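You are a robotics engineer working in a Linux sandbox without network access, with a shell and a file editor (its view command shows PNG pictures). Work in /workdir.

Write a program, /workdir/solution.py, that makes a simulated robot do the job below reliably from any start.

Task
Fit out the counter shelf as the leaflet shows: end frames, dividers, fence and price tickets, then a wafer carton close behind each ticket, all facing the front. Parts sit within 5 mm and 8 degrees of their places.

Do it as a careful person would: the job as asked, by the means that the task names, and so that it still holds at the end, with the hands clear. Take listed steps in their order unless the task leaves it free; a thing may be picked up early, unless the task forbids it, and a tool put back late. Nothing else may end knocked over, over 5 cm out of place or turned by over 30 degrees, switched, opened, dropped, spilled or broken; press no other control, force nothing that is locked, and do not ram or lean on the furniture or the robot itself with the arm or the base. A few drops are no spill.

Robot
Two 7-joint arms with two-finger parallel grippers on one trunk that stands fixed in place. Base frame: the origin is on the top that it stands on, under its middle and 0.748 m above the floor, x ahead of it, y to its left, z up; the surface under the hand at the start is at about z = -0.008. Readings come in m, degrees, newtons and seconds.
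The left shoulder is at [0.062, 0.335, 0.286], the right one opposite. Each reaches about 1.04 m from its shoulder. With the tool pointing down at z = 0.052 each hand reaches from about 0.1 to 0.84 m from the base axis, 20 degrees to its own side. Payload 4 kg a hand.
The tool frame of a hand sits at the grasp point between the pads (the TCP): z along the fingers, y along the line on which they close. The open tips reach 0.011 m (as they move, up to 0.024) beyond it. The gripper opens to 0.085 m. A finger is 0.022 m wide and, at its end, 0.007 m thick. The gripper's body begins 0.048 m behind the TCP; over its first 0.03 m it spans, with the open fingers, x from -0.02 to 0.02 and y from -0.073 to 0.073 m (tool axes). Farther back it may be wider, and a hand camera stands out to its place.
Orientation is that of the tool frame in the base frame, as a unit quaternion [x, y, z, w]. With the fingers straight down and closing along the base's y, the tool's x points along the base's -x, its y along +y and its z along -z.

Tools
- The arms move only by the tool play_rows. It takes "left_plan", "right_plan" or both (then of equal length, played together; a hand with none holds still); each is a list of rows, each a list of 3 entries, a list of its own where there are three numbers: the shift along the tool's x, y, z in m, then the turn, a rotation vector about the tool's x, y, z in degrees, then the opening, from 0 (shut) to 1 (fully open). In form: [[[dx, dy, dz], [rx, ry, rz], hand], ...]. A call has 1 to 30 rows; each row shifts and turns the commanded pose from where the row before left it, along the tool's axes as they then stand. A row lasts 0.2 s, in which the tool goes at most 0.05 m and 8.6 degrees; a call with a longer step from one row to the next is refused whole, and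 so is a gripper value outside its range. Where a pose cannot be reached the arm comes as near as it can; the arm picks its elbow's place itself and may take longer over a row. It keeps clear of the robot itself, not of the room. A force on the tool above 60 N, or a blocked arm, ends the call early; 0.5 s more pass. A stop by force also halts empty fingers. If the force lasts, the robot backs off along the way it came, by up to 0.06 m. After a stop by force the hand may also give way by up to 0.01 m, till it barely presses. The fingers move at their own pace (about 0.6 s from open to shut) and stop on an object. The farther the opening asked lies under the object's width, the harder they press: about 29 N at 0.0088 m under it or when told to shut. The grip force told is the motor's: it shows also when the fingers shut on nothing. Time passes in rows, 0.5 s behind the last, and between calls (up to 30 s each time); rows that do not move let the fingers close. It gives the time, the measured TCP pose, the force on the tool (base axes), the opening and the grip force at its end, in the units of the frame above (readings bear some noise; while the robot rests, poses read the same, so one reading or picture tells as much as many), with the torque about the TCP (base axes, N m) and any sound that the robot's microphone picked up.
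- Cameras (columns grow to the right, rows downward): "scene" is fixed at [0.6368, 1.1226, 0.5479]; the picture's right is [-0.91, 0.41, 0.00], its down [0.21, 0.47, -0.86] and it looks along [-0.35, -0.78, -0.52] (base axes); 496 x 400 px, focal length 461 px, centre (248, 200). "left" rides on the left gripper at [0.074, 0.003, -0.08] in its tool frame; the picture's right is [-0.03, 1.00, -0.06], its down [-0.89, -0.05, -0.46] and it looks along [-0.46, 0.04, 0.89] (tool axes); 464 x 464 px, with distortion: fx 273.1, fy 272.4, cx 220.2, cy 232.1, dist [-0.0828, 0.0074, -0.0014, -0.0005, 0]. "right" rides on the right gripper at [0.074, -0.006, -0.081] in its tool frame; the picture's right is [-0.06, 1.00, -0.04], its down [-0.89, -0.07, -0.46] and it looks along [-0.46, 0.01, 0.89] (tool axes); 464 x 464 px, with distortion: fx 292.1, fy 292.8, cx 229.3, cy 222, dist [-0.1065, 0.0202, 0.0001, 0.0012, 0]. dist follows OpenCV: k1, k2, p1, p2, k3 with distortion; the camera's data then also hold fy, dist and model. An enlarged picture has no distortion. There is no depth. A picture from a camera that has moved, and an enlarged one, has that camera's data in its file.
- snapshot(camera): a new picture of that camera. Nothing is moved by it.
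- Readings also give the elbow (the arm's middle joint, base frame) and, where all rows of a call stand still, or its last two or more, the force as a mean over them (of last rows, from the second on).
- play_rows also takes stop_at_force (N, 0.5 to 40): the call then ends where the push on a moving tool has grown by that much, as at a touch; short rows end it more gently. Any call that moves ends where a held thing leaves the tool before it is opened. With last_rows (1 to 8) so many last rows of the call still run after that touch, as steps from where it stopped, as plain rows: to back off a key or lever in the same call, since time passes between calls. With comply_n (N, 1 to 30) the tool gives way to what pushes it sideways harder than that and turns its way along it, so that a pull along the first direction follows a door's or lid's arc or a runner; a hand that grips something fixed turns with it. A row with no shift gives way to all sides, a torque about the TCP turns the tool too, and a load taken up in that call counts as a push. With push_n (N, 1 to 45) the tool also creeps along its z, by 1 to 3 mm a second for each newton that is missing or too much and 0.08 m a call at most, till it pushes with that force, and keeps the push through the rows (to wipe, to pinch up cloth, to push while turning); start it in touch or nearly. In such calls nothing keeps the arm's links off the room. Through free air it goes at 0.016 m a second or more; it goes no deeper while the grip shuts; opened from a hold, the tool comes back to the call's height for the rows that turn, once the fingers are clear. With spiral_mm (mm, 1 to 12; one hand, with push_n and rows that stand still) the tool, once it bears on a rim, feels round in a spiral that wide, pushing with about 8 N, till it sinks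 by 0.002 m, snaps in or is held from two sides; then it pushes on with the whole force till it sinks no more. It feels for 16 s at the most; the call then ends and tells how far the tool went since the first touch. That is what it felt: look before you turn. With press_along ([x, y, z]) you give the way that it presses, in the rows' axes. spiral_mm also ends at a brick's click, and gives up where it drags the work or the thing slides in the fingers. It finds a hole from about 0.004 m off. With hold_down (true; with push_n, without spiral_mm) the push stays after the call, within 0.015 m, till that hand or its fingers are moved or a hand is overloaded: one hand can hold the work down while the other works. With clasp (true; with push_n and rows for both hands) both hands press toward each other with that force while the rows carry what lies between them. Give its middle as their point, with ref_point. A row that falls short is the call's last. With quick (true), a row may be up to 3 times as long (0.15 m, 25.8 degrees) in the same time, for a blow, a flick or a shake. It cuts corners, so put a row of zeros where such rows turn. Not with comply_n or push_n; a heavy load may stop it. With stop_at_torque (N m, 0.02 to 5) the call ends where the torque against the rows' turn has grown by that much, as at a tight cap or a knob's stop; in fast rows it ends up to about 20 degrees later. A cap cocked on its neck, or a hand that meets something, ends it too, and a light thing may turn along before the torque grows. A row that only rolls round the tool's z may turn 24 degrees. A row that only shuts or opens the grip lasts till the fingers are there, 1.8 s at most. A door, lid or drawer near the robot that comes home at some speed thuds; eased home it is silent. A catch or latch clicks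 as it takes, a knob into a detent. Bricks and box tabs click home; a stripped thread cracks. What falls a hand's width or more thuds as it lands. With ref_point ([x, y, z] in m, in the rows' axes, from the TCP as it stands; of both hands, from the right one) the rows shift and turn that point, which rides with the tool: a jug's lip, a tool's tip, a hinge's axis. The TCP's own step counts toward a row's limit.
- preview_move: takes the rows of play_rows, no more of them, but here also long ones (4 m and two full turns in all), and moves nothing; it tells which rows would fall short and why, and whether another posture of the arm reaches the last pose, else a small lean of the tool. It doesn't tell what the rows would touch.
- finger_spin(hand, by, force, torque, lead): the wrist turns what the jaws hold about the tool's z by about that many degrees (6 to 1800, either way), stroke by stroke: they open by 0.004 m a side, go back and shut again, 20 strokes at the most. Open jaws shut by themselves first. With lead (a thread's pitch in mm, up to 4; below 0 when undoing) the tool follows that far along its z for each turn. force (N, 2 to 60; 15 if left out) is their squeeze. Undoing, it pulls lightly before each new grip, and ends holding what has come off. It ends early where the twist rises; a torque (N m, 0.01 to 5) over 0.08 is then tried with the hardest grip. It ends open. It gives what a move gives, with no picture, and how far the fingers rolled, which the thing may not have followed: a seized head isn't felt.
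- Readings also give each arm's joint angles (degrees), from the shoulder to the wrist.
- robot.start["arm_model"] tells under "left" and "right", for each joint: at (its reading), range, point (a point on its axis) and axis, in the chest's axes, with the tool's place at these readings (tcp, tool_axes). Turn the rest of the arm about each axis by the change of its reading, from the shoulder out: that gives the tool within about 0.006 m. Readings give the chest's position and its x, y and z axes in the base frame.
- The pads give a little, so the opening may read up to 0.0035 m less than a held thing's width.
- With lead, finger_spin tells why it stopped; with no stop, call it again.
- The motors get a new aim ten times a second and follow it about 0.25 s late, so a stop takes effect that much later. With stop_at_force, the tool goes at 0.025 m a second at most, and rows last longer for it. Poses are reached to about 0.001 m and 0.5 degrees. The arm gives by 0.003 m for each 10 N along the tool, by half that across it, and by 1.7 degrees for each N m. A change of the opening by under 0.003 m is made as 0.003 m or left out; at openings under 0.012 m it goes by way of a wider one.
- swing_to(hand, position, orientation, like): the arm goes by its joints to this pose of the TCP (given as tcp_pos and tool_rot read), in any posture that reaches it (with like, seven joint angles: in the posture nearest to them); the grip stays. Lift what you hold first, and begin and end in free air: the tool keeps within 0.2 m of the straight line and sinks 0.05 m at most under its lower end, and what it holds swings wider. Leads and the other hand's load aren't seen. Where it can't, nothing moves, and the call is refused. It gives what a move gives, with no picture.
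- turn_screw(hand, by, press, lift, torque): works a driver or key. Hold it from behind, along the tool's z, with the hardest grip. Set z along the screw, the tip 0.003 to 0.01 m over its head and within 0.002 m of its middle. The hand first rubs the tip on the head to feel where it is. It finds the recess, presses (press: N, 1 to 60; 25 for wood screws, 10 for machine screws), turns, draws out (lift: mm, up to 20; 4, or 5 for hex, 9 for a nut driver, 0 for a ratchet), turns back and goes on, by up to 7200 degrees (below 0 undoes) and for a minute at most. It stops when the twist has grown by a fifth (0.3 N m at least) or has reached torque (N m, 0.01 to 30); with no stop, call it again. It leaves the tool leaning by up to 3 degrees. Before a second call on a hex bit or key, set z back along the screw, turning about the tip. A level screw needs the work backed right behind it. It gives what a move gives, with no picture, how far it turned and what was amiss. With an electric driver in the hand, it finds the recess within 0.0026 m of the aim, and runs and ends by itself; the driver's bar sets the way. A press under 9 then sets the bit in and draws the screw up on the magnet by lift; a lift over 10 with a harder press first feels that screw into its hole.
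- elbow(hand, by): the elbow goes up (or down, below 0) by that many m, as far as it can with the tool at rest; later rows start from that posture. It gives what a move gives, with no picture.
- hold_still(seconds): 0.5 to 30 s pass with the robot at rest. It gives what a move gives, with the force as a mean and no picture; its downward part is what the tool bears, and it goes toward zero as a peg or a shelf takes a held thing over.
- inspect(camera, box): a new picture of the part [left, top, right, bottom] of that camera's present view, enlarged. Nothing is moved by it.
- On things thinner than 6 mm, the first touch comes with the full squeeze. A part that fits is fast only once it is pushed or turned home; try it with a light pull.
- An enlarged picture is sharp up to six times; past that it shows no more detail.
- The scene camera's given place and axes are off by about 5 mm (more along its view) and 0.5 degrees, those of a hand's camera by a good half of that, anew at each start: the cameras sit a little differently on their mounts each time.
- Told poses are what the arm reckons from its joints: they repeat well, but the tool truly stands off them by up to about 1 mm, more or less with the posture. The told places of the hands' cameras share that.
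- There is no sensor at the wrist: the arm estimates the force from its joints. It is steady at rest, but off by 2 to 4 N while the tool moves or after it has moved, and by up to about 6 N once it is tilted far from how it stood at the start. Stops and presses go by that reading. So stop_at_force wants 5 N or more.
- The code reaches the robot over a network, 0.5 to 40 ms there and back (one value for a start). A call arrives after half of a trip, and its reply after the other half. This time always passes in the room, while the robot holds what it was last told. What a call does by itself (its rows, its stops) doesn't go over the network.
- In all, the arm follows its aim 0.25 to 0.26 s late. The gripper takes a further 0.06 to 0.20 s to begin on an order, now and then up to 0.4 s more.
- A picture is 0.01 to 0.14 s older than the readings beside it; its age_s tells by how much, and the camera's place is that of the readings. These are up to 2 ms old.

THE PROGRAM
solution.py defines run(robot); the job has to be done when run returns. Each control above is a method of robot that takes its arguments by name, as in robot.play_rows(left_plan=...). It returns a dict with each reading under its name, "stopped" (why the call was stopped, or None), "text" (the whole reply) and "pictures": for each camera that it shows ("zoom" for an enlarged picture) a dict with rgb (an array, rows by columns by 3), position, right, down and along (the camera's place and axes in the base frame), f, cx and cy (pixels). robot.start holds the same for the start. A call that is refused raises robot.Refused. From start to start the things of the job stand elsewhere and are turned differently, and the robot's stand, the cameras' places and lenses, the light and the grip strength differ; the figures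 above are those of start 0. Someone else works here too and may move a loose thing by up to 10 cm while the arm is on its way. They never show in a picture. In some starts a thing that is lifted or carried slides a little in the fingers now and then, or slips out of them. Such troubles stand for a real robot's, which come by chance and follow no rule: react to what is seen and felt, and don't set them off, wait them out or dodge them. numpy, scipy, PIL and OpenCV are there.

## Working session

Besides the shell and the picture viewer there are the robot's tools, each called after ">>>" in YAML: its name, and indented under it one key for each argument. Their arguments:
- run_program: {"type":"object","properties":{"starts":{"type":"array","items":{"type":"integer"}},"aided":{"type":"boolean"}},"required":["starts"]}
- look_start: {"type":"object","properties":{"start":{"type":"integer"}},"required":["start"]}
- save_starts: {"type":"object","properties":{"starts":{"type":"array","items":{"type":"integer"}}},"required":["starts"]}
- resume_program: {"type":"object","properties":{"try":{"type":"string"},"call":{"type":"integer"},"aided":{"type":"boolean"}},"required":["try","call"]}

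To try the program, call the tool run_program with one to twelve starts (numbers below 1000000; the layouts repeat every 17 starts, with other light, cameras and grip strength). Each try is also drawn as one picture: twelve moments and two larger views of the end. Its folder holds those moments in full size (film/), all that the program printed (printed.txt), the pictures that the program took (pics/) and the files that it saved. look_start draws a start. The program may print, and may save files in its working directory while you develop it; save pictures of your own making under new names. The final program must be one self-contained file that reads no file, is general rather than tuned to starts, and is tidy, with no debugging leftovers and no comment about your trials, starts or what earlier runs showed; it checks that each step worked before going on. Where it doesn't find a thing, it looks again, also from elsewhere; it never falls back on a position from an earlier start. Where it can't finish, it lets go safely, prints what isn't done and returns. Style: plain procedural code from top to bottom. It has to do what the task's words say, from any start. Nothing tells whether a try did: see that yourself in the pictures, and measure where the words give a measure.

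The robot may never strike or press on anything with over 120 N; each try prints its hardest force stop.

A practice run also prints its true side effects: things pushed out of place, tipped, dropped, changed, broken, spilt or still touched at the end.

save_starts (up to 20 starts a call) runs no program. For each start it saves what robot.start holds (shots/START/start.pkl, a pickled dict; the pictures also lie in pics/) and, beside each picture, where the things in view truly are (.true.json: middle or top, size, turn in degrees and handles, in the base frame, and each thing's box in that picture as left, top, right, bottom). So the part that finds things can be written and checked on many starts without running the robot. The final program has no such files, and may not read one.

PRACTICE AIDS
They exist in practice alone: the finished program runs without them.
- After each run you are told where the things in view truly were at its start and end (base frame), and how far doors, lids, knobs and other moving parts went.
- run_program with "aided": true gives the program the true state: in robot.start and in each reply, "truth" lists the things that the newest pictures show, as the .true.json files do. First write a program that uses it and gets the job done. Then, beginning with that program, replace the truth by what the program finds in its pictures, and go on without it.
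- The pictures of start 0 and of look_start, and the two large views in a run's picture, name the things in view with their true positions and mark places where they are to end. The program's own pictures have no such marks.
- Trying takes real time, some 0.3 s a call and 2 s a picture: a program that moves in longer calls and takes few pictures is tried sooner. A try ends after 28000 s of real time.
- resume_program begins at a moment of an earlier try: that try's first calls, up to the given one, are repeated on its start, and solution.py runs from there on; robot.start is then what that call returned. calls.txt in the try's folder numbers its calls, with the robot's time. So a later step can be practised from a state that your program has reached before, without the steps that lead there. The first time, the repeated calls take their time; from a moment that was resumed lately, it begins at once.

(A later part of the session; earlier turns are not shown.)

```bash
cd /workdir; cat src/p4_motion.py
```

```text
# ---------------------------------------------------------------- moving

def read(reply):
    world["readings"].update(reply)
    return reply


def tool_pose(hand):
    pose = shift(*world["readings"][hand + "_tcp_pos"])
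    pose[:3, :3] = Rotation.from_quat(world["readings"][hand + "_tool_rot"]).as_matrix()
    return pose


def grip_width(hand):
    return float(np.clip(world["readings"][hand + "_grip_width"], 0, FULL_OPENING))


def grip_force(hand):
    return world["readings"][hand + "_grip_force"]


def held_by(hand):
    return next((part for part in world["parts"] if part["hand"] == hand), None)


def rest(seconds=0.5):
    read(world["robot"].hold_still(seconds=seconds))


def posture(hand, pose):
    """The elbow's place and the last joint's angle at this pose with the elbow up, or None if out of reach."""
    reach = wrist_of(pose) - SHOULDER[hand]
    span = length(reach)
    if not 0.245 < span < 0.725 or length(reach[:2]) < 0.1:
        return None
    pitch = np.degrees(np.arccos(reach[2] / span)
                       - np.arccos((UPPER_ARM ** 2 + span ** 2 - FOREARM ** 2) / (2 * UPPER_ARM * span)))
    bend = np.degrees(np.arccos((span ** 2 - UPPER_ARM ** 2 - FOREARM ** 2) / (2 * UPPER_ARM * FOREARM)))
    upper_arm = turn("z", np.degrees(np.arctan2(reach[1], reach[0]))) @ turn("y", pitch)
    wrist = (upper_arm @ turn("y", bend))[:3, :3].T @ pose[:3, :3]
    roll, flex, twist = np.degrees([np.arctan2(wrist[1, 2], wrist[0, 2]), np.arccos(np.clip(wrist[2, 2], -1, 1)),
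                                    np.arctan2(wrist[2, 1], wrist[2, 0])])
    if pitch < -15 or abs(roll) > 120 or not 8 < flex < 112 or abs(twist) > 168:
        return None
    return SHOULDER[hand] + UPPER_ARM * upper_arm[:3, 2], twist


def bearing(hand, numbers):
    """The direction from the shoulder to the hand, seen from above."""
    offset = carry(hand_pose(*numbers), (0, 0, -WRIST_BEHIND_TCP / 2)) - SHOULDER[hand]
    return np.degrees(np.arctan2(offset[1], offset[0]))


def steps_through(hand, poses, step, swing=7.5):
    """Poses a row apart from the present aim on, turning the way that the last joint allows."""
    here = hand_numbers(tool_pose(hand))
    twist = world["readings"][hand + "_joint angles"][6] * (1 if hand == "right" else -1)
    twist += wrapped(here[3] - bearing(hand, here) - twist)
    steps = []
    for pose in poses:
        there = hand_numbers(pose)
        sweep = wrapped(bearing(hand, there) - bearing(hand, here))
        change = wrapped(there[3] - here[3])
        if abs(change) + abs(sweep) > 25 and abs(twist + change - sweep) > 180:
            change -= 360 * np.sign(twist + change - sweep)
        twist += change - sweep
        there[3] = here[3] + change
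        turning = np.hypot(abs(change) + abs(there[4] - here[4]), there[5] - here[5])
        count = int(np.ceil(max(length(there[:3] - here[:3]) / step, turning / swing, 1)))
        steps += [hand_pose(*numbers) for numbers in np.linspace(here, there, count + 1)[1:]]
        here = there
    return steps


def rows_for(hand, steps):
    moves = [inverse(a) @ b for a, b in zip([tool_pose(hand)] + steps, steps)]
    opening = float(np.clip(world["opening"][hand] / FULL_OPENING, 0, 1))
    return [[m[:3, 3].tolist(), rotation_vector(m).tolist(), opening] for m in moves]


def in_reach(hand, poses):
    rows = rows_for(hand, steps_through(hand, poses, step=0.3, swing=50))
    try:
        return "fall short" not in world["robot"].preview_move(**{hand + "_plan": rows})["text"]
    except world["robot"].Refused:
        return False


def play(hand, poses, step=0.035, **options):
    """Lead the hand through the poses. Returns None, or why it did not get there."""
    steps = steps_through(hand, poses, step)
    for first in range(0, len(steps), 30):
        batch = steps[first:first + 30]
        reply = read(world["robot"].play_rows(**{hand + "_plan": rows_for(hand, batch)}, **options))
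        miss = inverse(batch[-1]) @ tool_pose(hand)
        if reply["stopped"]:
            return reply["stopped"]
        if "out of reach" in reply["text"] and (length(miss[:3, 3]) > 0.003 or length(rotation_vector(miss)) > 1.5):
            return "out of reach"
    return None


def move(hand, *poses, step=0.035):
    why = play(hand, poses, step)
    if why:
        raise Trouble(f"the {hand} hand did not arrive ({why})")


def feel_toward(hand, pose, force=7):
    """Go straight and slowly until something is touched. Returns how far short of the pose that was."""
    why = play(hand, [pose], step=0.004, stop_at_force=force)
    if why and "as was asked" not in why:
        raise Trouble(f"the {hand} hand was stopped ({why})")
    return length((pose - tool_pose(hand))[:3, 3]) if why else 0


def set_opening(hand, opening):
    opening = round(float(np.clip(opening, 0, FULL_OPENING)), 4)
    if opening != world["opening"][hand] or abs(opening - grip_width(hand)) > 0.002:
        world["opening"][hand] = opening
        play(hand, [tool_pose(hand)] * 2)


def load_points(hand):
    """Points all over the hand and what it holds, in the tool frame."""
    points, part = hand_body(round(grip_width(hand), 3))[1], held_by(hand)
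    return np.vstack([points, carry(inverse(part["grasp"]), part_body(part["kind"])[1])]) if part else points


def arm_and_load(hand):
    part = held_by(hand)
    load = [part_body(part["kind"])[0] @ inverse(pose_of(part))] if part else []
    return np.vstack([arm_solids(hand), *load])


def elbow_room(pose, elbow, points, other_arm):
    """The gap between the other arm and a forearm with these points of its hand."""
    return min(distances(beads(elbow, wrist_of(pose), 0.03), other_arm).min() - 0.045, gap(carry(pose, points[::3]), other_arm))


def way_is_clear(hand, poses, solids, other_arm):
    """Check a way that goes straight up, across and straight down; near its ends it may pass things closely."""
    points, start = load_points(hand), tool_pose(hand)
    tight = min(0.001, *(gap(carry(pose, points), solids) - 0.001 for pose in (start, poses[-1])))
    all_solids, reached = np.vstack([solids, back_room()]), None
    for pose in steps_through(hand, poses, step=0.015):
        arm = posture(hand, pose)
        if reached and (arm is None or abs(arm[1] - reached[1]) > 60):
            return False
        reached = arm
        near_end = any(np.allclose(pose[:2], end[:2], atol=1e-5) for end in (start, poses[-1]))
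        if gap(carry(pose, points), solids if near_end else all_solids) < (tight if near_end else 0.018):
            return False
        from_ends = min(length((pose - end)[:2, 3]) for end in (start, poses[-1]))
        if arm and elbow_room(pose, arm[0], points, other_arm) < min(0.005 + from_ends / 3, 0.035):
            return False
    return True


def possible_ways(hand, goal):
    """Ways up, across and down to the goal: the straight ones from low to high, then detours from short to long."""
    start = tool_pose(hand)
    ends = np.array([hand_numbers(start), hand_numbers(goal)])
    low, high = ends[:, 2].min(), max(*ends[:, 2], 0.38)

    def way(heights, hubs):
        up, down = (shift(z=max(height - pose[2, 3], 0)) @ pose for pose, height in zip((start, goal), heights))
        return [up, *hubs, down, goal]

    for height in np.arange(low, high + 0.02, 0.02):
        yield way((height, height), [])
    ends[:, 3] = [wrapped(end[3] - bearing(hand, end)) for end in ends]
    detours = []
    for count in (1, 2) * 250:
        hubs = []
        for share in np.sort(chance.random(count)):
            hub = ends[0] + share * (ends[1] - ends[0]) + chance.normal(size=6) * (0.11, 0.11, 0, 20, 5, 0)
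            hub[2] = chance.uniform(low, high)
            hub[3] += bearing(hand, (*hub[:3], 0))
            hubs.append(hand_pose(*hub))
        detours.append(way(chance.uniform(low, high, 2), hubs))
    yield from sorted((poses for poses in detours if all(posture(hand, pose) for pose in poses[1:])),
                      key=lambda poses: length(np.diff([start, *poses], axis=0)[:, :3, 3]).sum())


def way_to(hand, goal, onward=()):
    """A clear way to the goal from which the onward poses are in reach too, or None."""
    solids, other_arm = scenery(), arm_and_load(OTHER[hand])
    clear = (poses for poses in possible_ways(hand, goal) if way_is_clear(hand, poses, solids, other_arm))
    refused = []
    for poses in clear:
        if refused.count(len(poses)) < 2 or len(poses) > 3:
            if in_reach(hand, [*poses, *onward]):
                return poses
            refused.append(len(poses))
        if len(refused) > 7:
            break
    return None


def travel(hand, goal, onward=()):
    """Go to the goal by a clear way; a hand that is hemmed in feels its way up first."""
    for _ in range(3):
        way = way_to(hand, goal, onward)
        if way:
            move(hand, *way)
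            return
        if gap(carry(tool_pose(hand), load_points(hand)), scenery()) > 0.02:
            break
        feel_toward(hand, shift(z=0.035) @ tool_pose(hand))
    raise Trouble(f"the {hand} hand has no clear way")


def plumb(hand, height):
    """The tool's pose straight above or below, at this height over the counter or as near it as the arm reaches."""
    pose = tool_pose(hand)
    poses = beads(shift(z=world["counter"] + height - pose[2, 3]) @ pose, pose, 0.01)
    return next((each for each in poses if posture(hand, each)), pose)


def rise(hand, height=0.2):
    pose = plumb(hand, height)
    if pose[2, 3] > tool_pose(hand)[2, 3] + 0.003:
        move(hand, pose, step=0.02)


def park(hand):
    """Take the hand out of the way and untwist its arm, whose elbow wanders as it works."""
    pose, other = hand_pose(*PARKING[hand]), OTHER[hand]
    if length((tool_pose(hand) - pose)[:3, 3]) > 0.015:
        way = way_to(hand, pose)
        if way is None and not held_by(other):
            move(other, *way_to(other, hand_pose(*PARKING[other])) or [])
            way = way_to(hand, pose)
        if way is None:
            rise(hand, 0.28)
        else:
            move(hand, *way)
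    twisted = np.abs(np.subtract(world["readings"][hand + "_joint angles"], PARKED_JOINTS[hand])).max() > 15
    if twisted and tool_pose(hand)[2, 3] > world["counter"] + 0.22:
        read(world["robot"].swing_to(hand=hand, position=pose[:3, 3].tolist(), like=PARKED_JOINTS[hand],
                                     orientation=Rotation.from_matrix(pose[:3, :3]).as_quat().tolist()))


def get_ready(hand):
    """Make way for this hand, and untwist its arm if the elbow has wandered far."""
    park(OTHER[hand])
    if abs(world["readings"][hand + "_joint angles"][2] - PARKED_JOINTS[hand][2]) > 40:
        park(hand)


# ---------------------------------------------------------------- choosing where to look from

@functools.lru_cache(maxsize=None)
def glances():
    """Ways to hold the camera: the hand's turn, the direction from the thing to the camera, and the bother."""
    table = []
    for heading, tilt, lean in itertools.product(range(0, 360, 30), range(-45, 31, 15), range(-30, 31, 15)):
        pose = hand_pose(0, 0, 0, heading, tilt, lean)
        for bother, ray in ((0, (-0.24, 0, 0.97)), (0.4, (0, 0, 1)), (0.4, (-0.3, 0.35, 0.89)), (0.4, (-0.3, -0.35, 0.89))):
            table.append((pose, heading, -pose[:3, :3] @ ray, bother + np.hypot(tilt, lean) / 40))
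    return [np.array(column) for column in zip(*table)]


def viewpoints(hand, points, directions, distance, heading, part):
    """Hand poses that show the points from about one of these directions, the best first."""
    turns, headings, toward, bother = glances()
    off = np.degrees(np.arccos(np.clip((toward @ unit(np.atleast_2d(directions)).T).max(1), -1, 1)))
    wanted, weight = (hand_numbers(tool_pose(hand))[3], 1 / 200) if heading is None else (heading, 1 / 10)
    costs = (bother + off / 8 + weight * np.abs(wrapped(headings - wanted)))[:, None] + [0, 0.6, 1.4, 2.4]
    solids, other_arm = np.vstack([scenery(without=part), arm_solids(OTHER[hand])]), arm_and_load(OTHER[hand])
    low = solids_of([brick((-2, 2), (-2, 2), (-1, world["counter"] + 0.17))])
    obstacles = np.vstack([solids, back_room(), low])
    own_solids, own_points = hand_body(round(grip_width(hand), 3))
    side, found = world["lens"][hand]["rgb"].shape[0], []
    for i, j in zip(*np.unravel_index(np.argsort(costs, axis=None), costs.shape)):
        if len(found) > 5 and costs[i, j] > found[0][0]:
            break
        eye = points.mean(0) + toward[i] * distance * (1, 1.25, 1.5, 1.8)[j]
        pose = shift(*eye) @ turns[i] @ shift(*-world["mount"][hand][:3, 3])
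        arm = posture(hand, pose)
        if arm and gap(carry(pose, own_points[::3]), obstacles) > 0.025 and elbow_room(pose, arm[0], own_points, other_arm) > 0.04:
            seen = (np.abs(project(lens_at(hand, pose), points) - side / 2) < 0.47 * side).all(1)
            seen &= ~screened(eye, points, np.vstack([solids, own_solids @ inverse(pose)]))
            found = sorted(found + [(costs[i, j] + 6 * (1 - seen.mean()), pose)], key=lambda entry: entry[0])
    return [pose for _, pose in found[:6]]


def look_at(hand, points, directions, distance, heading=None, part=None):
    """Bring the hand's camera to where it sees the points, and take a picture of them."""
    for pose in viewpoints(hand, points, directions, distance, heading, part):
        way = way_to(hand, pose)
        if way:
            move(hand, *way)
            rest()
            return look(hand, points)
    raise Trouble(f"the {hand} camera has no view")


def from_above(azimuth, slant):
    """The direction that leans from straight up by slant, toward the azimuth."""
    return (turn("z", azimuth) @ turn("y", slant))[:3, 2]
```

```bash
cd /workdir; cat src/p5_grasps.py src/p6_survey.py
```

```text
# ---------------------------------------------------------------- choosing grasps and routes

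def wire_handles(kind):
    """Where a wire part can be taken: the spot, the way in, the closing direction, the width, the depth and the bother.

    A handle without depth is a pinch with the finger tips, on one wire or across two, for a part that lies flat.
    """
    size, (along, across, _) = size_of(kind), np.eye(3)
    balance = 0.63 * size[2] * UP
    bars = sorted((a[2], radius) for a, b, radius in wires_of(kind) if a[2] == b[2])
    for x in (0, -0.018, 0.018, -0.034, 0.034) + ((-0.06, 0.06, -0.1, 0.1) if kind == "fence" else ()):
        yield x * along + size[2] * UP, -UP, across, size[1], 0.028, abs(x) / 0.04
    yield bars[0][0] * UP, UP, across, 2 * bars[0][1], 0.026, 3
    for side in (-1, 1) if kind != "fence" else ():
        yield balance + side * size[0] / 2 * along, -side * along, across, size[1], 0.026, 3
    for (a, b, radius), roll in itertools.product(wires_of(kind), (-30, 0, 30, 150, 180, 210)):
        way = Rotation.from_rotvec(np.radians(roll) * unit(b - a)).apply(across)
        for spot in beads(a, b, 0.018)[1:-1] if radius > 0.0013 else []:
            bother = 5 + length(spot - balance) / 0.02 + (roll % 180 != 0)
            yield spot, way, np.cross(way, unit(b - a)), 2 * radius, 0.0, bother
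    for (lower, upper), side in itertools.product(itertools.combinations(bars, 2), (-1, 1)):
        low, high = lower[0] - lower[1], upper[0] + upper[1]
        for x in (0, -0.012, 0.012, -0.024, 0.024) if high - low < 0.07 else ():
            spot = x * along + (low + high) / 2 * UP
            yield spot, side * across, UP, high - low, 0.0, 2 + length(spot - balance) / 0.012


def box_handles(kind):
    """The same for a ticket or a carton."""
    size, axes = size_of(kind), np.eye(3)
    for across, inward, along in itertools.permutations(range(3)):
        if size[across] > 0.07 or size[along] < 0.01:
            continue
        spare = size[along] / 2 - 0.016
        depths = [0.0] if size[inward] < 0.01 else [0.017, 0.013] if kind == "ticket" else [0.028, 0.02]
        for side, share, depth in itertools.product((-1, 1), (0, -0.5, 0.5, -1, 1) if spare > 0.005 else (0,), depths):
            spot = size[2] / 2 * UP + side * size[inward] / 2 * axes[inward] + share * spare * axes[along]
            bother = 1.5 * (across != 1) + 0.5 * abs(share) + 0.6 * (depth < depths[0])
            yield spot, -side * axes[inward], axes[across], size[across], depth, bother


@functools.lru_cache(maxsize=None)
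def grasps_of(kind):
    """All grasps of a part; the poses of the tool and of the handle are given in the part's frame."""
    size, grasps = size_of(kind), []
    for spot, way, closing, width, depth, bother in (wire_handles if kind in BARS else box_handles)(kind):
        margin = (0.02 if depth else 0.008) if kind in BARS else 0.018 if kind == "carton" else 0.013
        opening = round(min(width + margin, FULL_OPENING), 3)
        pitches = (0, -10, 10, -20, 20, -28, 28, -36, 36, -45, 45) if depth else (0, -13, 13, -26, 26)
        for side, pitch in itertools.product((-1, 1), pitches):
            handle = shift(*spot)
            handle[:3, :3] = np.column_stack([np.cross(side * closing, way), side * closing, way])
            tips = handle @ turn("y", pitch) @ shift(z=depth)
            tool = tips @ shift(z=-tip_reach(width))
            overhang = np.abs(tips[:3, 3] - size[2] / 2 * UP) - np.maximum(size / 2 - 0.008, 0.014)
            deepest = tool @ shift(z=0 if depth else PINCH_DEPTH)
            room = distances(carry(inverse(deepest), part_body(kind)[1]), hand_body(opening)[0]).min()
            if room > 0.001 and (not depth or overhang.max() < 0):
                more_bother = abs(pitch) / (60 if depth else 6) + max(0.004 - room, 0) / 0.002
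                grasps.append({"tool": tool, "handle": handle, "width": width, "depth": depth, "opening": opening,
                               "number": len(grasps), "bother": bother + more_bother})
    return grasps


def stand_off(tool, grasp):
    """Where the hand stops before it goes in for a grasp."""
    return tool @ shift(z=-grasp["depth"] - 0.04)


@functools.lru_cache(maxsize=None)
def rest_of_robot(hand):
    """What this arm keeps clear of by itself: the pole, and the other arm's column, shoulder and parked upper arm."""
    shoulder, elbow = SHOULDER[OTHER[hand]], posture(OTHER[hand], hand_pose(*PARKING[OTHER[hand]]))[0]
    return solids_of([rod(*POLE, 0.005), rod(shoulder * (1, 1, 0), shoulder + 0.05 * UP, 0.062), rod(shoulder, elbow, 0.048)])


def crampedness(room, least, ample):
    return 3 * max(ample - room, 0) / (ample - least) if room > least else np.inf


def failures_at(part, hand, tool):
    """How often this hand has failed with the part at about this pose of the tool."""
    return sum(hand == other and np.abs((inverse(tool) @ failed - np.eye(4)) * (1, 1, 1, 15)).max() < 0.2
               for other, failed in part["failures"])


def awkwardness(part, pose, grasps, giver=None):
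    """How awkward each grasp (columns) is for each hand (rows) with the part at this pose; infinite if impossible."""
    solids, behind = scenery(without=part), back_room()
    if giver:
        solids = np.vstack([solids, arm_solids(giver)])
    table = np.full((len(HANDS), len(grasps)), np.inf)
    for grasp, costs in zip(grasps, table.T):
        tool = pose @ grasp["tool"]
        slant = np.degrees(np.arccos(np.clip(-tool[2, 2], -1, 1)))
        if slant > (75 if giver else 55):
            continue
        points = hand_body(grasp["opening"])[1]
        poses = (tool, stand_off(tool, grasp), shift(z=0 if giver else 0.13) @ tool)
        for row, hand in enumerate(HANDS):
            arms = [posture(hand, each) for each in poses] if hand != giver else [None]
            if not all(arms) or np.ptp([twist for _, twist in arms]) > 60:
                continue
            room = min(elbow_room(poses[i], arms[i][0], points, rest_of_robot(hand)) for i in (0, 2))
            stretch = max(abs(length(wrist_of(each) - SHOULDER[hand]) - 0.485) for each in poses)
            costs[row] = (crampedness(room, 0.012, 0.04) + crampedness(0.24 - stretch, 0, 0.03) / 2
                          + max(abs(arms[0][1]) - 110, 0) / 40 + slant / 40 + 2 * failures_at(part, hand, tool))
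        if np.isfinite(costs).any():
            points, shut = carry(tool, points), carry(tool, hand_body(round(grasp["width"] + 0.002, 3))[1][::3])
            swept = [points, shut, points[::2] - 0.02 * tool[:3, 2]]
            swept += [] if giver else [points[i::3] + 0.015 * (1 + i) * UP for i in range(3)]
            costs += crampedness(gap(np.vstack(swept), solids), 0.002, 0.008) + 3 * (gap(points[::5], behind) < 0)
    return table


def goal_poses(part):
    """The poses at which the part is in its place, or out of the way if it has to wait for its turn."""
    place = world["shelf"] @ part["place"]
    if part["waiting"]:
        return [pose for pose in stations(part) if abs((inverse(place) @ pose)[0, 3]) > 0.03]
    return [place @ turn("z", yaw) for yaw in ((0, 180) if part["kind"] in BARS else (0,))]


def stations(part):
    """Free places on the shelf where the part can be stood, to be taken again in another way."""
    family = [other for other in world["parts"] if SIZE[other["kind"]][:2] == SIZE[part["kind"]][:2]]
    places = [world["shelf"] @ other["place"] @ scaled(y=0.065 * (part["kind"] == "carton")) for other in family]
    return [place @ turn("z", yaw) for place in places for yaw in (0, 180)
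            if all(other is part or other["lost"] or length((other["pose"] - place)[:3, 3]) > 0.05 for other in family)]


def routes(part):
    """Poses to set the part down at, the bother from each of them to its goal, and the least bother by hand and grasp."""
    goals, stops, grasps = goal_poses(part), [] if part["waiting"] else stations(part), grasps_of(part["kind"])
    if not goals:
        raise Trouble("there is no room for it")
    tables = np.array([awkwardness(part, pose, grasps) for pose in goals + stops])
    rest_of_way = np.array([0] * len(goals) + [np.inf] * len(stops))[:, None, None]
    for _ in range(3):
        onward = (tables + rest_of_way).min(0) + [grasp["bother"] for grasp in grasps]
        rest_of_way = np.minimum(rest_of_way, EXTRA_CARRY + (tables + onward).min((1, 2), keepdims=True))
    return goals + stops, rest_of_way.ravel(), (tables + rest_of_way).min(0)


def meeting_pose(part, grasps):
    """A pose in the air at which each hand can hold the part by its grasp, or None."""
    left, right = (grasps[hand]["tool"] for hand in HANDS)
    points = {hand: carry(grasps[hand]["tool"], hand_body(grasps[hand]["opening"])[1]) for hand in HANDS}
    if not (-0.6 < left[:3, 2] @ right[:3, 2] < 0.5
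            and gap(points["right"], hand_body(grasps["left"]["opening"])[0] @ inverse(left)) > 0.007):
        return None
    across, down = unit((right - left)[:3, 2]), unit((right + left)[:3, 2])
    frame = np.eye(4)
    frame[:3, :3] = np.cross(down, across), across, -down
    body = np.vstack([*points.values(), part_body(part["kind"])[1]])[::3]
    solids = np.vstack([scenery(without=part), back_room()])
    spots = carry(world["shelf"], [(x, 0.05, z) for x in (-0.16, -0.05, 0.06, 0.17) for z in (0.21, 0.29)])
    for spot in sorted(spots, key=lambda spot: length(spot - pose_of(part)[:3, 3])):
        for yaw in (-30, -15, -45, 0):
            pose = shift(*spot) @ turn("z", yaw) @ frame @ shift(z=-size_of(part["kind"])[2] / 2)
            arms = [posture(hand, pose @ grasps[hand]["tool"] @ shift(z=z)) for hand in HANDS for z in (0.02, -0.08)]
            failed = any(failures_at(part, hand, pose @ grasps[hand]["tool"]) for hand in HANDS)
            if all(arm and abs(arm[1]) < 150 for arm in arms) and not failed and gap(carry(pose, body), solids) > 0.025:
                return pose
    return None


def exchange(part, hand, grasp, onward, times=2):
    """A pose at which to offer the part to the other hand so that it can get to its place, or None."""
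    other = OTHER[hand]
    costs = onward[HANDS.index(other)]
    firm = [each for each in grasps_of(part["kind"]) if each["depth"] and abs(each["tool"][:3, 2] @ grasp["tool"][:3, 2]) < 0.6]
    for next_grasp in sorted(firm, key=lambda each: each["bother"] + min(costs[each["number"]], 20))[:20 * times]:
        arrives = np.isfinite(costs[next_grasp["number"]])
        pose = meeting_pose(part, {hand: grasp, other: next_grasp}) if arrives or times > 1 else None
        if pose is not None and (arrives or exchange(part, other, next_grasp, onward, times - 1) is not None):
            return pose
    return None


def stands_upright(pose):
    return pose[2, 2] > 0.98


def ranked_grasps(part, onward):
    """Ways to take the part that lead to its goal, the best first: the bother, the hand and the grasp."""
    grasps = grasps_of(part["kind"])
    costs = awkwardness(part, pose_of(part), grasps, part["hand"]) + np.minimum(onward, HAND_OVER) + [grasp["bother"] for grasp in grasps]
    for row, number in zip(*np.unravel_index(np.argsort(costs, axis=None)[:24], costs.shape)):
        hand, grasp = HANDS[row], grasps[number]
        if np.isfinite(costs[row, number]):
            if np.isfinite(onward[row, number]) or exchange(part, hand, grasp, onward) is not None:
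                yield costs[row, number], hand, grasp


# ---------------------------------------------------------------- looking round

def begin(robot):
    world.clear()
    world.update({"robot": robot, "readings": dict(robot.start), "site": None, "parts": [], "insert drawn out": 0.0,
                  "cast": {hand: np.ones(3) for hand in HANDS}})
    world["opening"] = {hand: FULL_OPENING for hand in HANDS}
    world["lens"] = {hand: look(hand) for hand in HANDS}
    world["mount"] = {hand: inverse(tool_pose(hand)) @ world["lens"][hand]["told"] for hand in HANDS}


def search_shelf():
    """Look over the counter in front of the left arm until the shelf's sockets show."""
    for x, y, heading in ((0.33, 0.35, 135), (0.36, 0.33, 45), (0.4, 0.2, 0), (0.42, 0.48, 90), (0.27, 0.25, -45)):
        area = corners((0.36, 0.36, 0.05)) + (x, y, 0)
        found = guess_shelf([look_at("left", area, from_above(heading, 12), 0.38, heading)], least=9)
        if found:
            return found
    raise Trouble("the shelf was not found")


def gauge_camera(hand):
    """Calibrate a hand's camera on the shelf's sockets; the left one also measures the shelf."""
    middle = 0.0 if hand == "left" else 0.1
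    yaw, sockets = yaw_of(world["shelf"]) + chance.uniform(-10, 10), carry(world["shelf"], world["scale"] * SOCKETS)
    views = []
    for x, half, distance, heading, slant in ((middle, 0.17 - middle / 2, 0.32, 270, 0),
                                              (0.12, 0.05, 0.25, 180, 12), (1.6 * middle - 0.12, 0.05, 0.25, 180, 12),
                                              (0, 0.17, 0.42, 180, 30), (middle, 0.17 - middle / 2, 0.32, 90, 5)):
        points = np.vstack([socket + corners((0.02, 0.02, 0)) for socket in sockets[np.abs(SOCKETS[:, 0] - x) < half]])
        views.append(look_at(hand, points, from_above(yaw + heading, slant), distance, yaw + heading))
    if calibrate(hand, views, measure_kit=hand == "left") > 0.1:
        raise Trouble(f"the {hand} camera does not see the shelf where it was")
    pixels = np.vstack([view["rgb"][::8, ::8].reshape(-1, 3) + 1.0 for view in views])
    world["cast"][hand] = np.median(pixels / pixels.mean(1, keepdims=True), axis=0)
    world["counter"] = world["shelf"][2, 3]


def measure_shelf():
    """Find the shelf, measure the kit on it and calibrate both cameras."""
    world.update({"scale": 1.0, "counter": 0.0, "shelf": None, "mount error": {hand: np.eye(4) for hand in HANDS}})
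    park("right")
    world["shelf"], world["scale"] = search_shelf()
    if world["site"] is None:
        world["site"] = world["shelf"]
    gauge_camera("left")
    park("left")
    gauge_camera("right")
    world["parts"] = list_parts()
    for table in (part_body, grasps_of):
        table.cache_clear()


def list_parts():
    """The parts, each with its place on the shelf. The pocket that both hands reach best is filled last."""
    rails = [("end frame", RAILS[0]), ("end frame", RAILS[-1])] + [("divider", x) for x in RAILS[1:-1]]
    entries = [(kind, "dark", scaled(x, 0.05, 0.03) @ turn("z", 90)) for kind, x in rails]
    entries += [("ticket", COLOURS[lane], scaled(LANES[lane], -0.054, 0.008)) for lane in (3, 2, 0, 1)]
    entries += [("fence", "dark", scaled(0, -0.024, 0.03))]
    entries += [("carton", colour, scaled(x, 0.0025, 0.03)) for colour, x in zip(COLOURS, LANES)]
    return [{"kind": kind, "colour": colour, "place": place, "supply": "block" if kind in BARS else "insert",
             "pose": None, "home": None, "lost": True, "doubtful": False, "waiting": False, "sureness": 0.0,
             "hand": None, "grip": None, "grasp": None, "failures": []} for kind, colour, place in entries]


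def name_of(part):
    return part["kind"] if part["kind"] in BARS else f"{part['colour']} {part['kind']}"


def frame_points(part, *poses):
    """A few points spread over the part at these poses, to aim a camera at."""
    box = corners(size_of(part["kind"]))
    return np.vstack([carry(pose, np.vstack([box, (box + box.mean(0)) / 2])) for pose in poses])


def viewer(point):
    """The hand whose camera gets best at this point; the other one makes way."""
    near_right, near_left = (length((point - SHOULDER[hand])[:2]) for hand in ("right", "left"))
    hand = "right" if near_right < 0.6 or (near_left < 0.2 and near_right < 0.7) else "left"
    get_ready(hand)
    return hand


def look_from(hand, points, directions, distance, part=None):
    """Pictures of the points from as many of these directions as the hand gets to."""
    rise(hand)
    set_opening(hand, FULL_OPENING)
    views = []
    for direction in directions:
        with contextlib.suppress(Trouble):
            views.append(look_at(hand, points, direction, distance, part=part))
    if not views:
        raise Trouble(f"the {hand} camera has no view")
    return views


def look_round(hand, middle, width):
    """Pictures of the area round middle from above and from all sides."""
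    azimuth = yaw_of(world["shelf"]) - chance.uniform(50, 90)
    area = carry(shift(*middle[:2], world["counter"]) @ turn("z", azimuth), corners((width, width, 0.12), 0.03))
    return look_from(hand, area, [UP] + [from_above(azimuth + angle, 22) for angle in range(0, 360, 72)], 0.36)


def read_prints(part, pose, views, flips):
    """The pose turned by that one of the flips which suits the prints; the first has the benefit of the doubt."""
    options = [about(middle_of(part["kind"], pose), flip) @ pose for flip in flips]
    if part["kind"] in BARS:
        return pose
    misfits = np.array([print_misfit(part, option, views) for option in options])
    misfits[0] -= part["sureness"]
    part["sureness"] = min(np.diff(np.sort(misfits))[0], 0.25)
    return options[misfits.argmin()]


def half_turns():
    """The turns about its middle after which a box fills the same room; the first two keep it upright."""
    return [np.eye(4)] + [turn(axis, 180) for axis in "zxy"]


def look_alikes(kind, pose):
    """This pose and, for a fence that is not upright, those at which most of its ladder would look the same."""
    if kind != "fence" or stands_upright(pose):
        return [pose]
    ladder, cell = scaled(z=BARS[kind][1]), (SIZE[kind][0] - 0.004) / 8
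    return [pose @ scaled(x=cells * cell) @ about(ladder, turn("x", flip)) for cells in range(-2, 3) for flip in (0, 180)]


def at_home(part):
    """Whether the part is still in its slot in the supply, for all that is known."""
    if part["pose"] is None:
        return True
    return part["home"] is not None and np.allclose(pose_of(part)[:3], part["home"][:3], rtol=0, atol=(0.2, 0.2, 0.2, 0.01))


def follow_shelf(views, free_hand):
    """Check on the pictures where the shelf stands, with all that is on it. Returns how far it has shifted."""
    before = world["shelf"]
    load = [part for part in world["parts"] if not part["lost"] and is_over_shelf(part["kind"], part["pose"])]
    if shelf_is_gone(views) and not any(fit_standing(part, part["pose"], views)[1] > 0.7 for part in load if not part["hand"]):
        views = look_round(free_hand, carry(before, (0, 0.04, 0)), 0.36)
        if shelf_is_gone(views):
            found = guess_shelf(views, least=7)
            if not found:
                raise Trouble("the shelf was not found")
            world["shelf"] = found[0]
    drift = shelf_drift(views)
    if drift is not None and (world["shelf"] is not before or length(carry(drift, SOCKETS) - SOCKETS).mean() > 0.0018):
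        world["shelf"] = world["shelf"] @ drift
    for part in load:
        part["pose"] = world["shelf"] @ inverse(before) @ part["pose"]
    return length(carry(world["shelf"] - before, SOCKETS)).max()


def common_change(pairs):
    """The level shift and turn that best takes the first pose of each pair to the second, half turns aside."""
    if not pairs:
        return np.eye(4)
    old, new = np.mean(pairs, axis=0)[:, :2, 3]
    angle = np.mean([wrapped(2 * (yaw_of(b) - yaw_of(a))) / 2 for a, b in pairs])
    return shift(*new) @ turn("z", angle) @ shift(*-old)


def survey(supply):
    """Find the parts that stand in the drilled block or in the delivery insert."""
    hand, x, width = ("left", -0.29, 0.3) if supply == "block" else ("right", 0.29, 0.24)
    family = [part for part in world["parts"] if part["supply"] == supply]
    parts = sorted(filter(at_home, family), key=lambda part: -np.prod(SIZE[part["kind"]]))
    homes = [(part, part["home"]) for part in family if part["home"] is not None]
    middle = np.mean([home[:3, 3] for _, home in homes], axis=0) if homes else carry(world["site"], (x, 0.02, 0))
    get_ready(hand)
    views = look_round(hand, middle, width)
    for part in family:
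        part.update(lost=part["lost"] or at_home(part), home=None)
    for aside in ((0, 0, 0), (0, 0.07, 0), (-0.08, -0.04, 0), (0.08, -0.04, 0)):
        missing = [part for part in parts if part["lost"]]
        spot = middle + world["site"][:3, :3] @ aside
        if missing and any(aside):
            views = look_round(hand, spot, width)
        for part in missing:
            pose = detect(part, views, spot, upright=True)
            if pose is not None:
                part.update(pose=fit_standing(part, pose, views)[0], lost=False, sureness=0.0)
        for part in missing:
            if not part["lost"]:
                part["pose"] = read_prints(part, part["pose"], views, half_turns()[:2])
                part["doubtful"] = part["kind"] not in BARS and part["sureness"] < 0.05
    for part in parts:
        part["home"] = None if part["lost"] else part["pose"]
    change = common_change([(home, part["home"]) for part, home in homes if part["home"] is not None])
    for part, home in homes:
        if part["home"] is None:
            part["home"] = change @ home


def examine(part):
    """Look closely at a part from three sides and bring its pose up to date; if it is not there it is lost."""
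    pose = part["pose"]
    directions = [from_above(yaw_of(pose) + side, slant) for side, slant in ((-90, 28), (0, 0), (90, 28))]
    views = look_from(viewer(pose[:3, 3]), frame_points(part, pose), directions, 0.26, part)
    leeway = (0.006, 0.006, 0.004, 6, *[0.4 / size_of(part["kind"])[0]] * 2)
    fits = [polish(part, each, views, leeway) for each in look_alikes(part["kind"], pose)]
    pose, match, _ = max(fits, key=lambda fit: fit[1])
    settled = fit_standing(part, stood_up(part, pose), views) if stands_upright(pose) else fit_lying(part, pose, views)
    if settled[1] > max(match - 0.05, 0.6):
        pose, match, _ = settled
    if match > 0.6:
        part.update(pose=read_prints(part, pose, views, half_turns()[:2 if at_home(part) else 4]), doubtful=False)
    elif at_home(part):
        survey(part["supply"])
    else:
        part["lost"] = True


def search_for(part):
    """Look for a lost part, first where it was last and then all over the counter."""
    last = part["pose"] if part["pose"] is not None else world["shelf"]
    places = carry(world["site"], [(0, 0, 0), (-0.3, 0, 0), (0.3, 0, 0), (0.15, 0.2, 0), (-0.2, 0.2, 0)])
    for middle in (last[:3, 3], *sorted(places, key=lambda place: length(place - last[:3, 3]))):
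        views = look_round(viewer(middle), middle, 0.22)
        slots = [slot for slot in (part["home"], *stations(part)[::2]) if slot is not None]
        fits = [fit_standing(part, slot, views) for slot in slots if length(slot[:2, 3] - middle[:2]) < 0.15]
        pose = next((pose for pose, match, seen in fits if match > 0.8 and seen > 0.25), None)
        pose = detect(part, views, middle, upright=False) if pose is None else pose
        if pose is not None:
            flips = sorted(half_turns(), key=lambda flip: angle_between(last, pose @ flip))
            part["sureness"] = 0.02
            part.update(pose=read_prints(part, pose, views, flips), lost=False, doubtful=True)
            return
    raise Trouble("it was not found")
```

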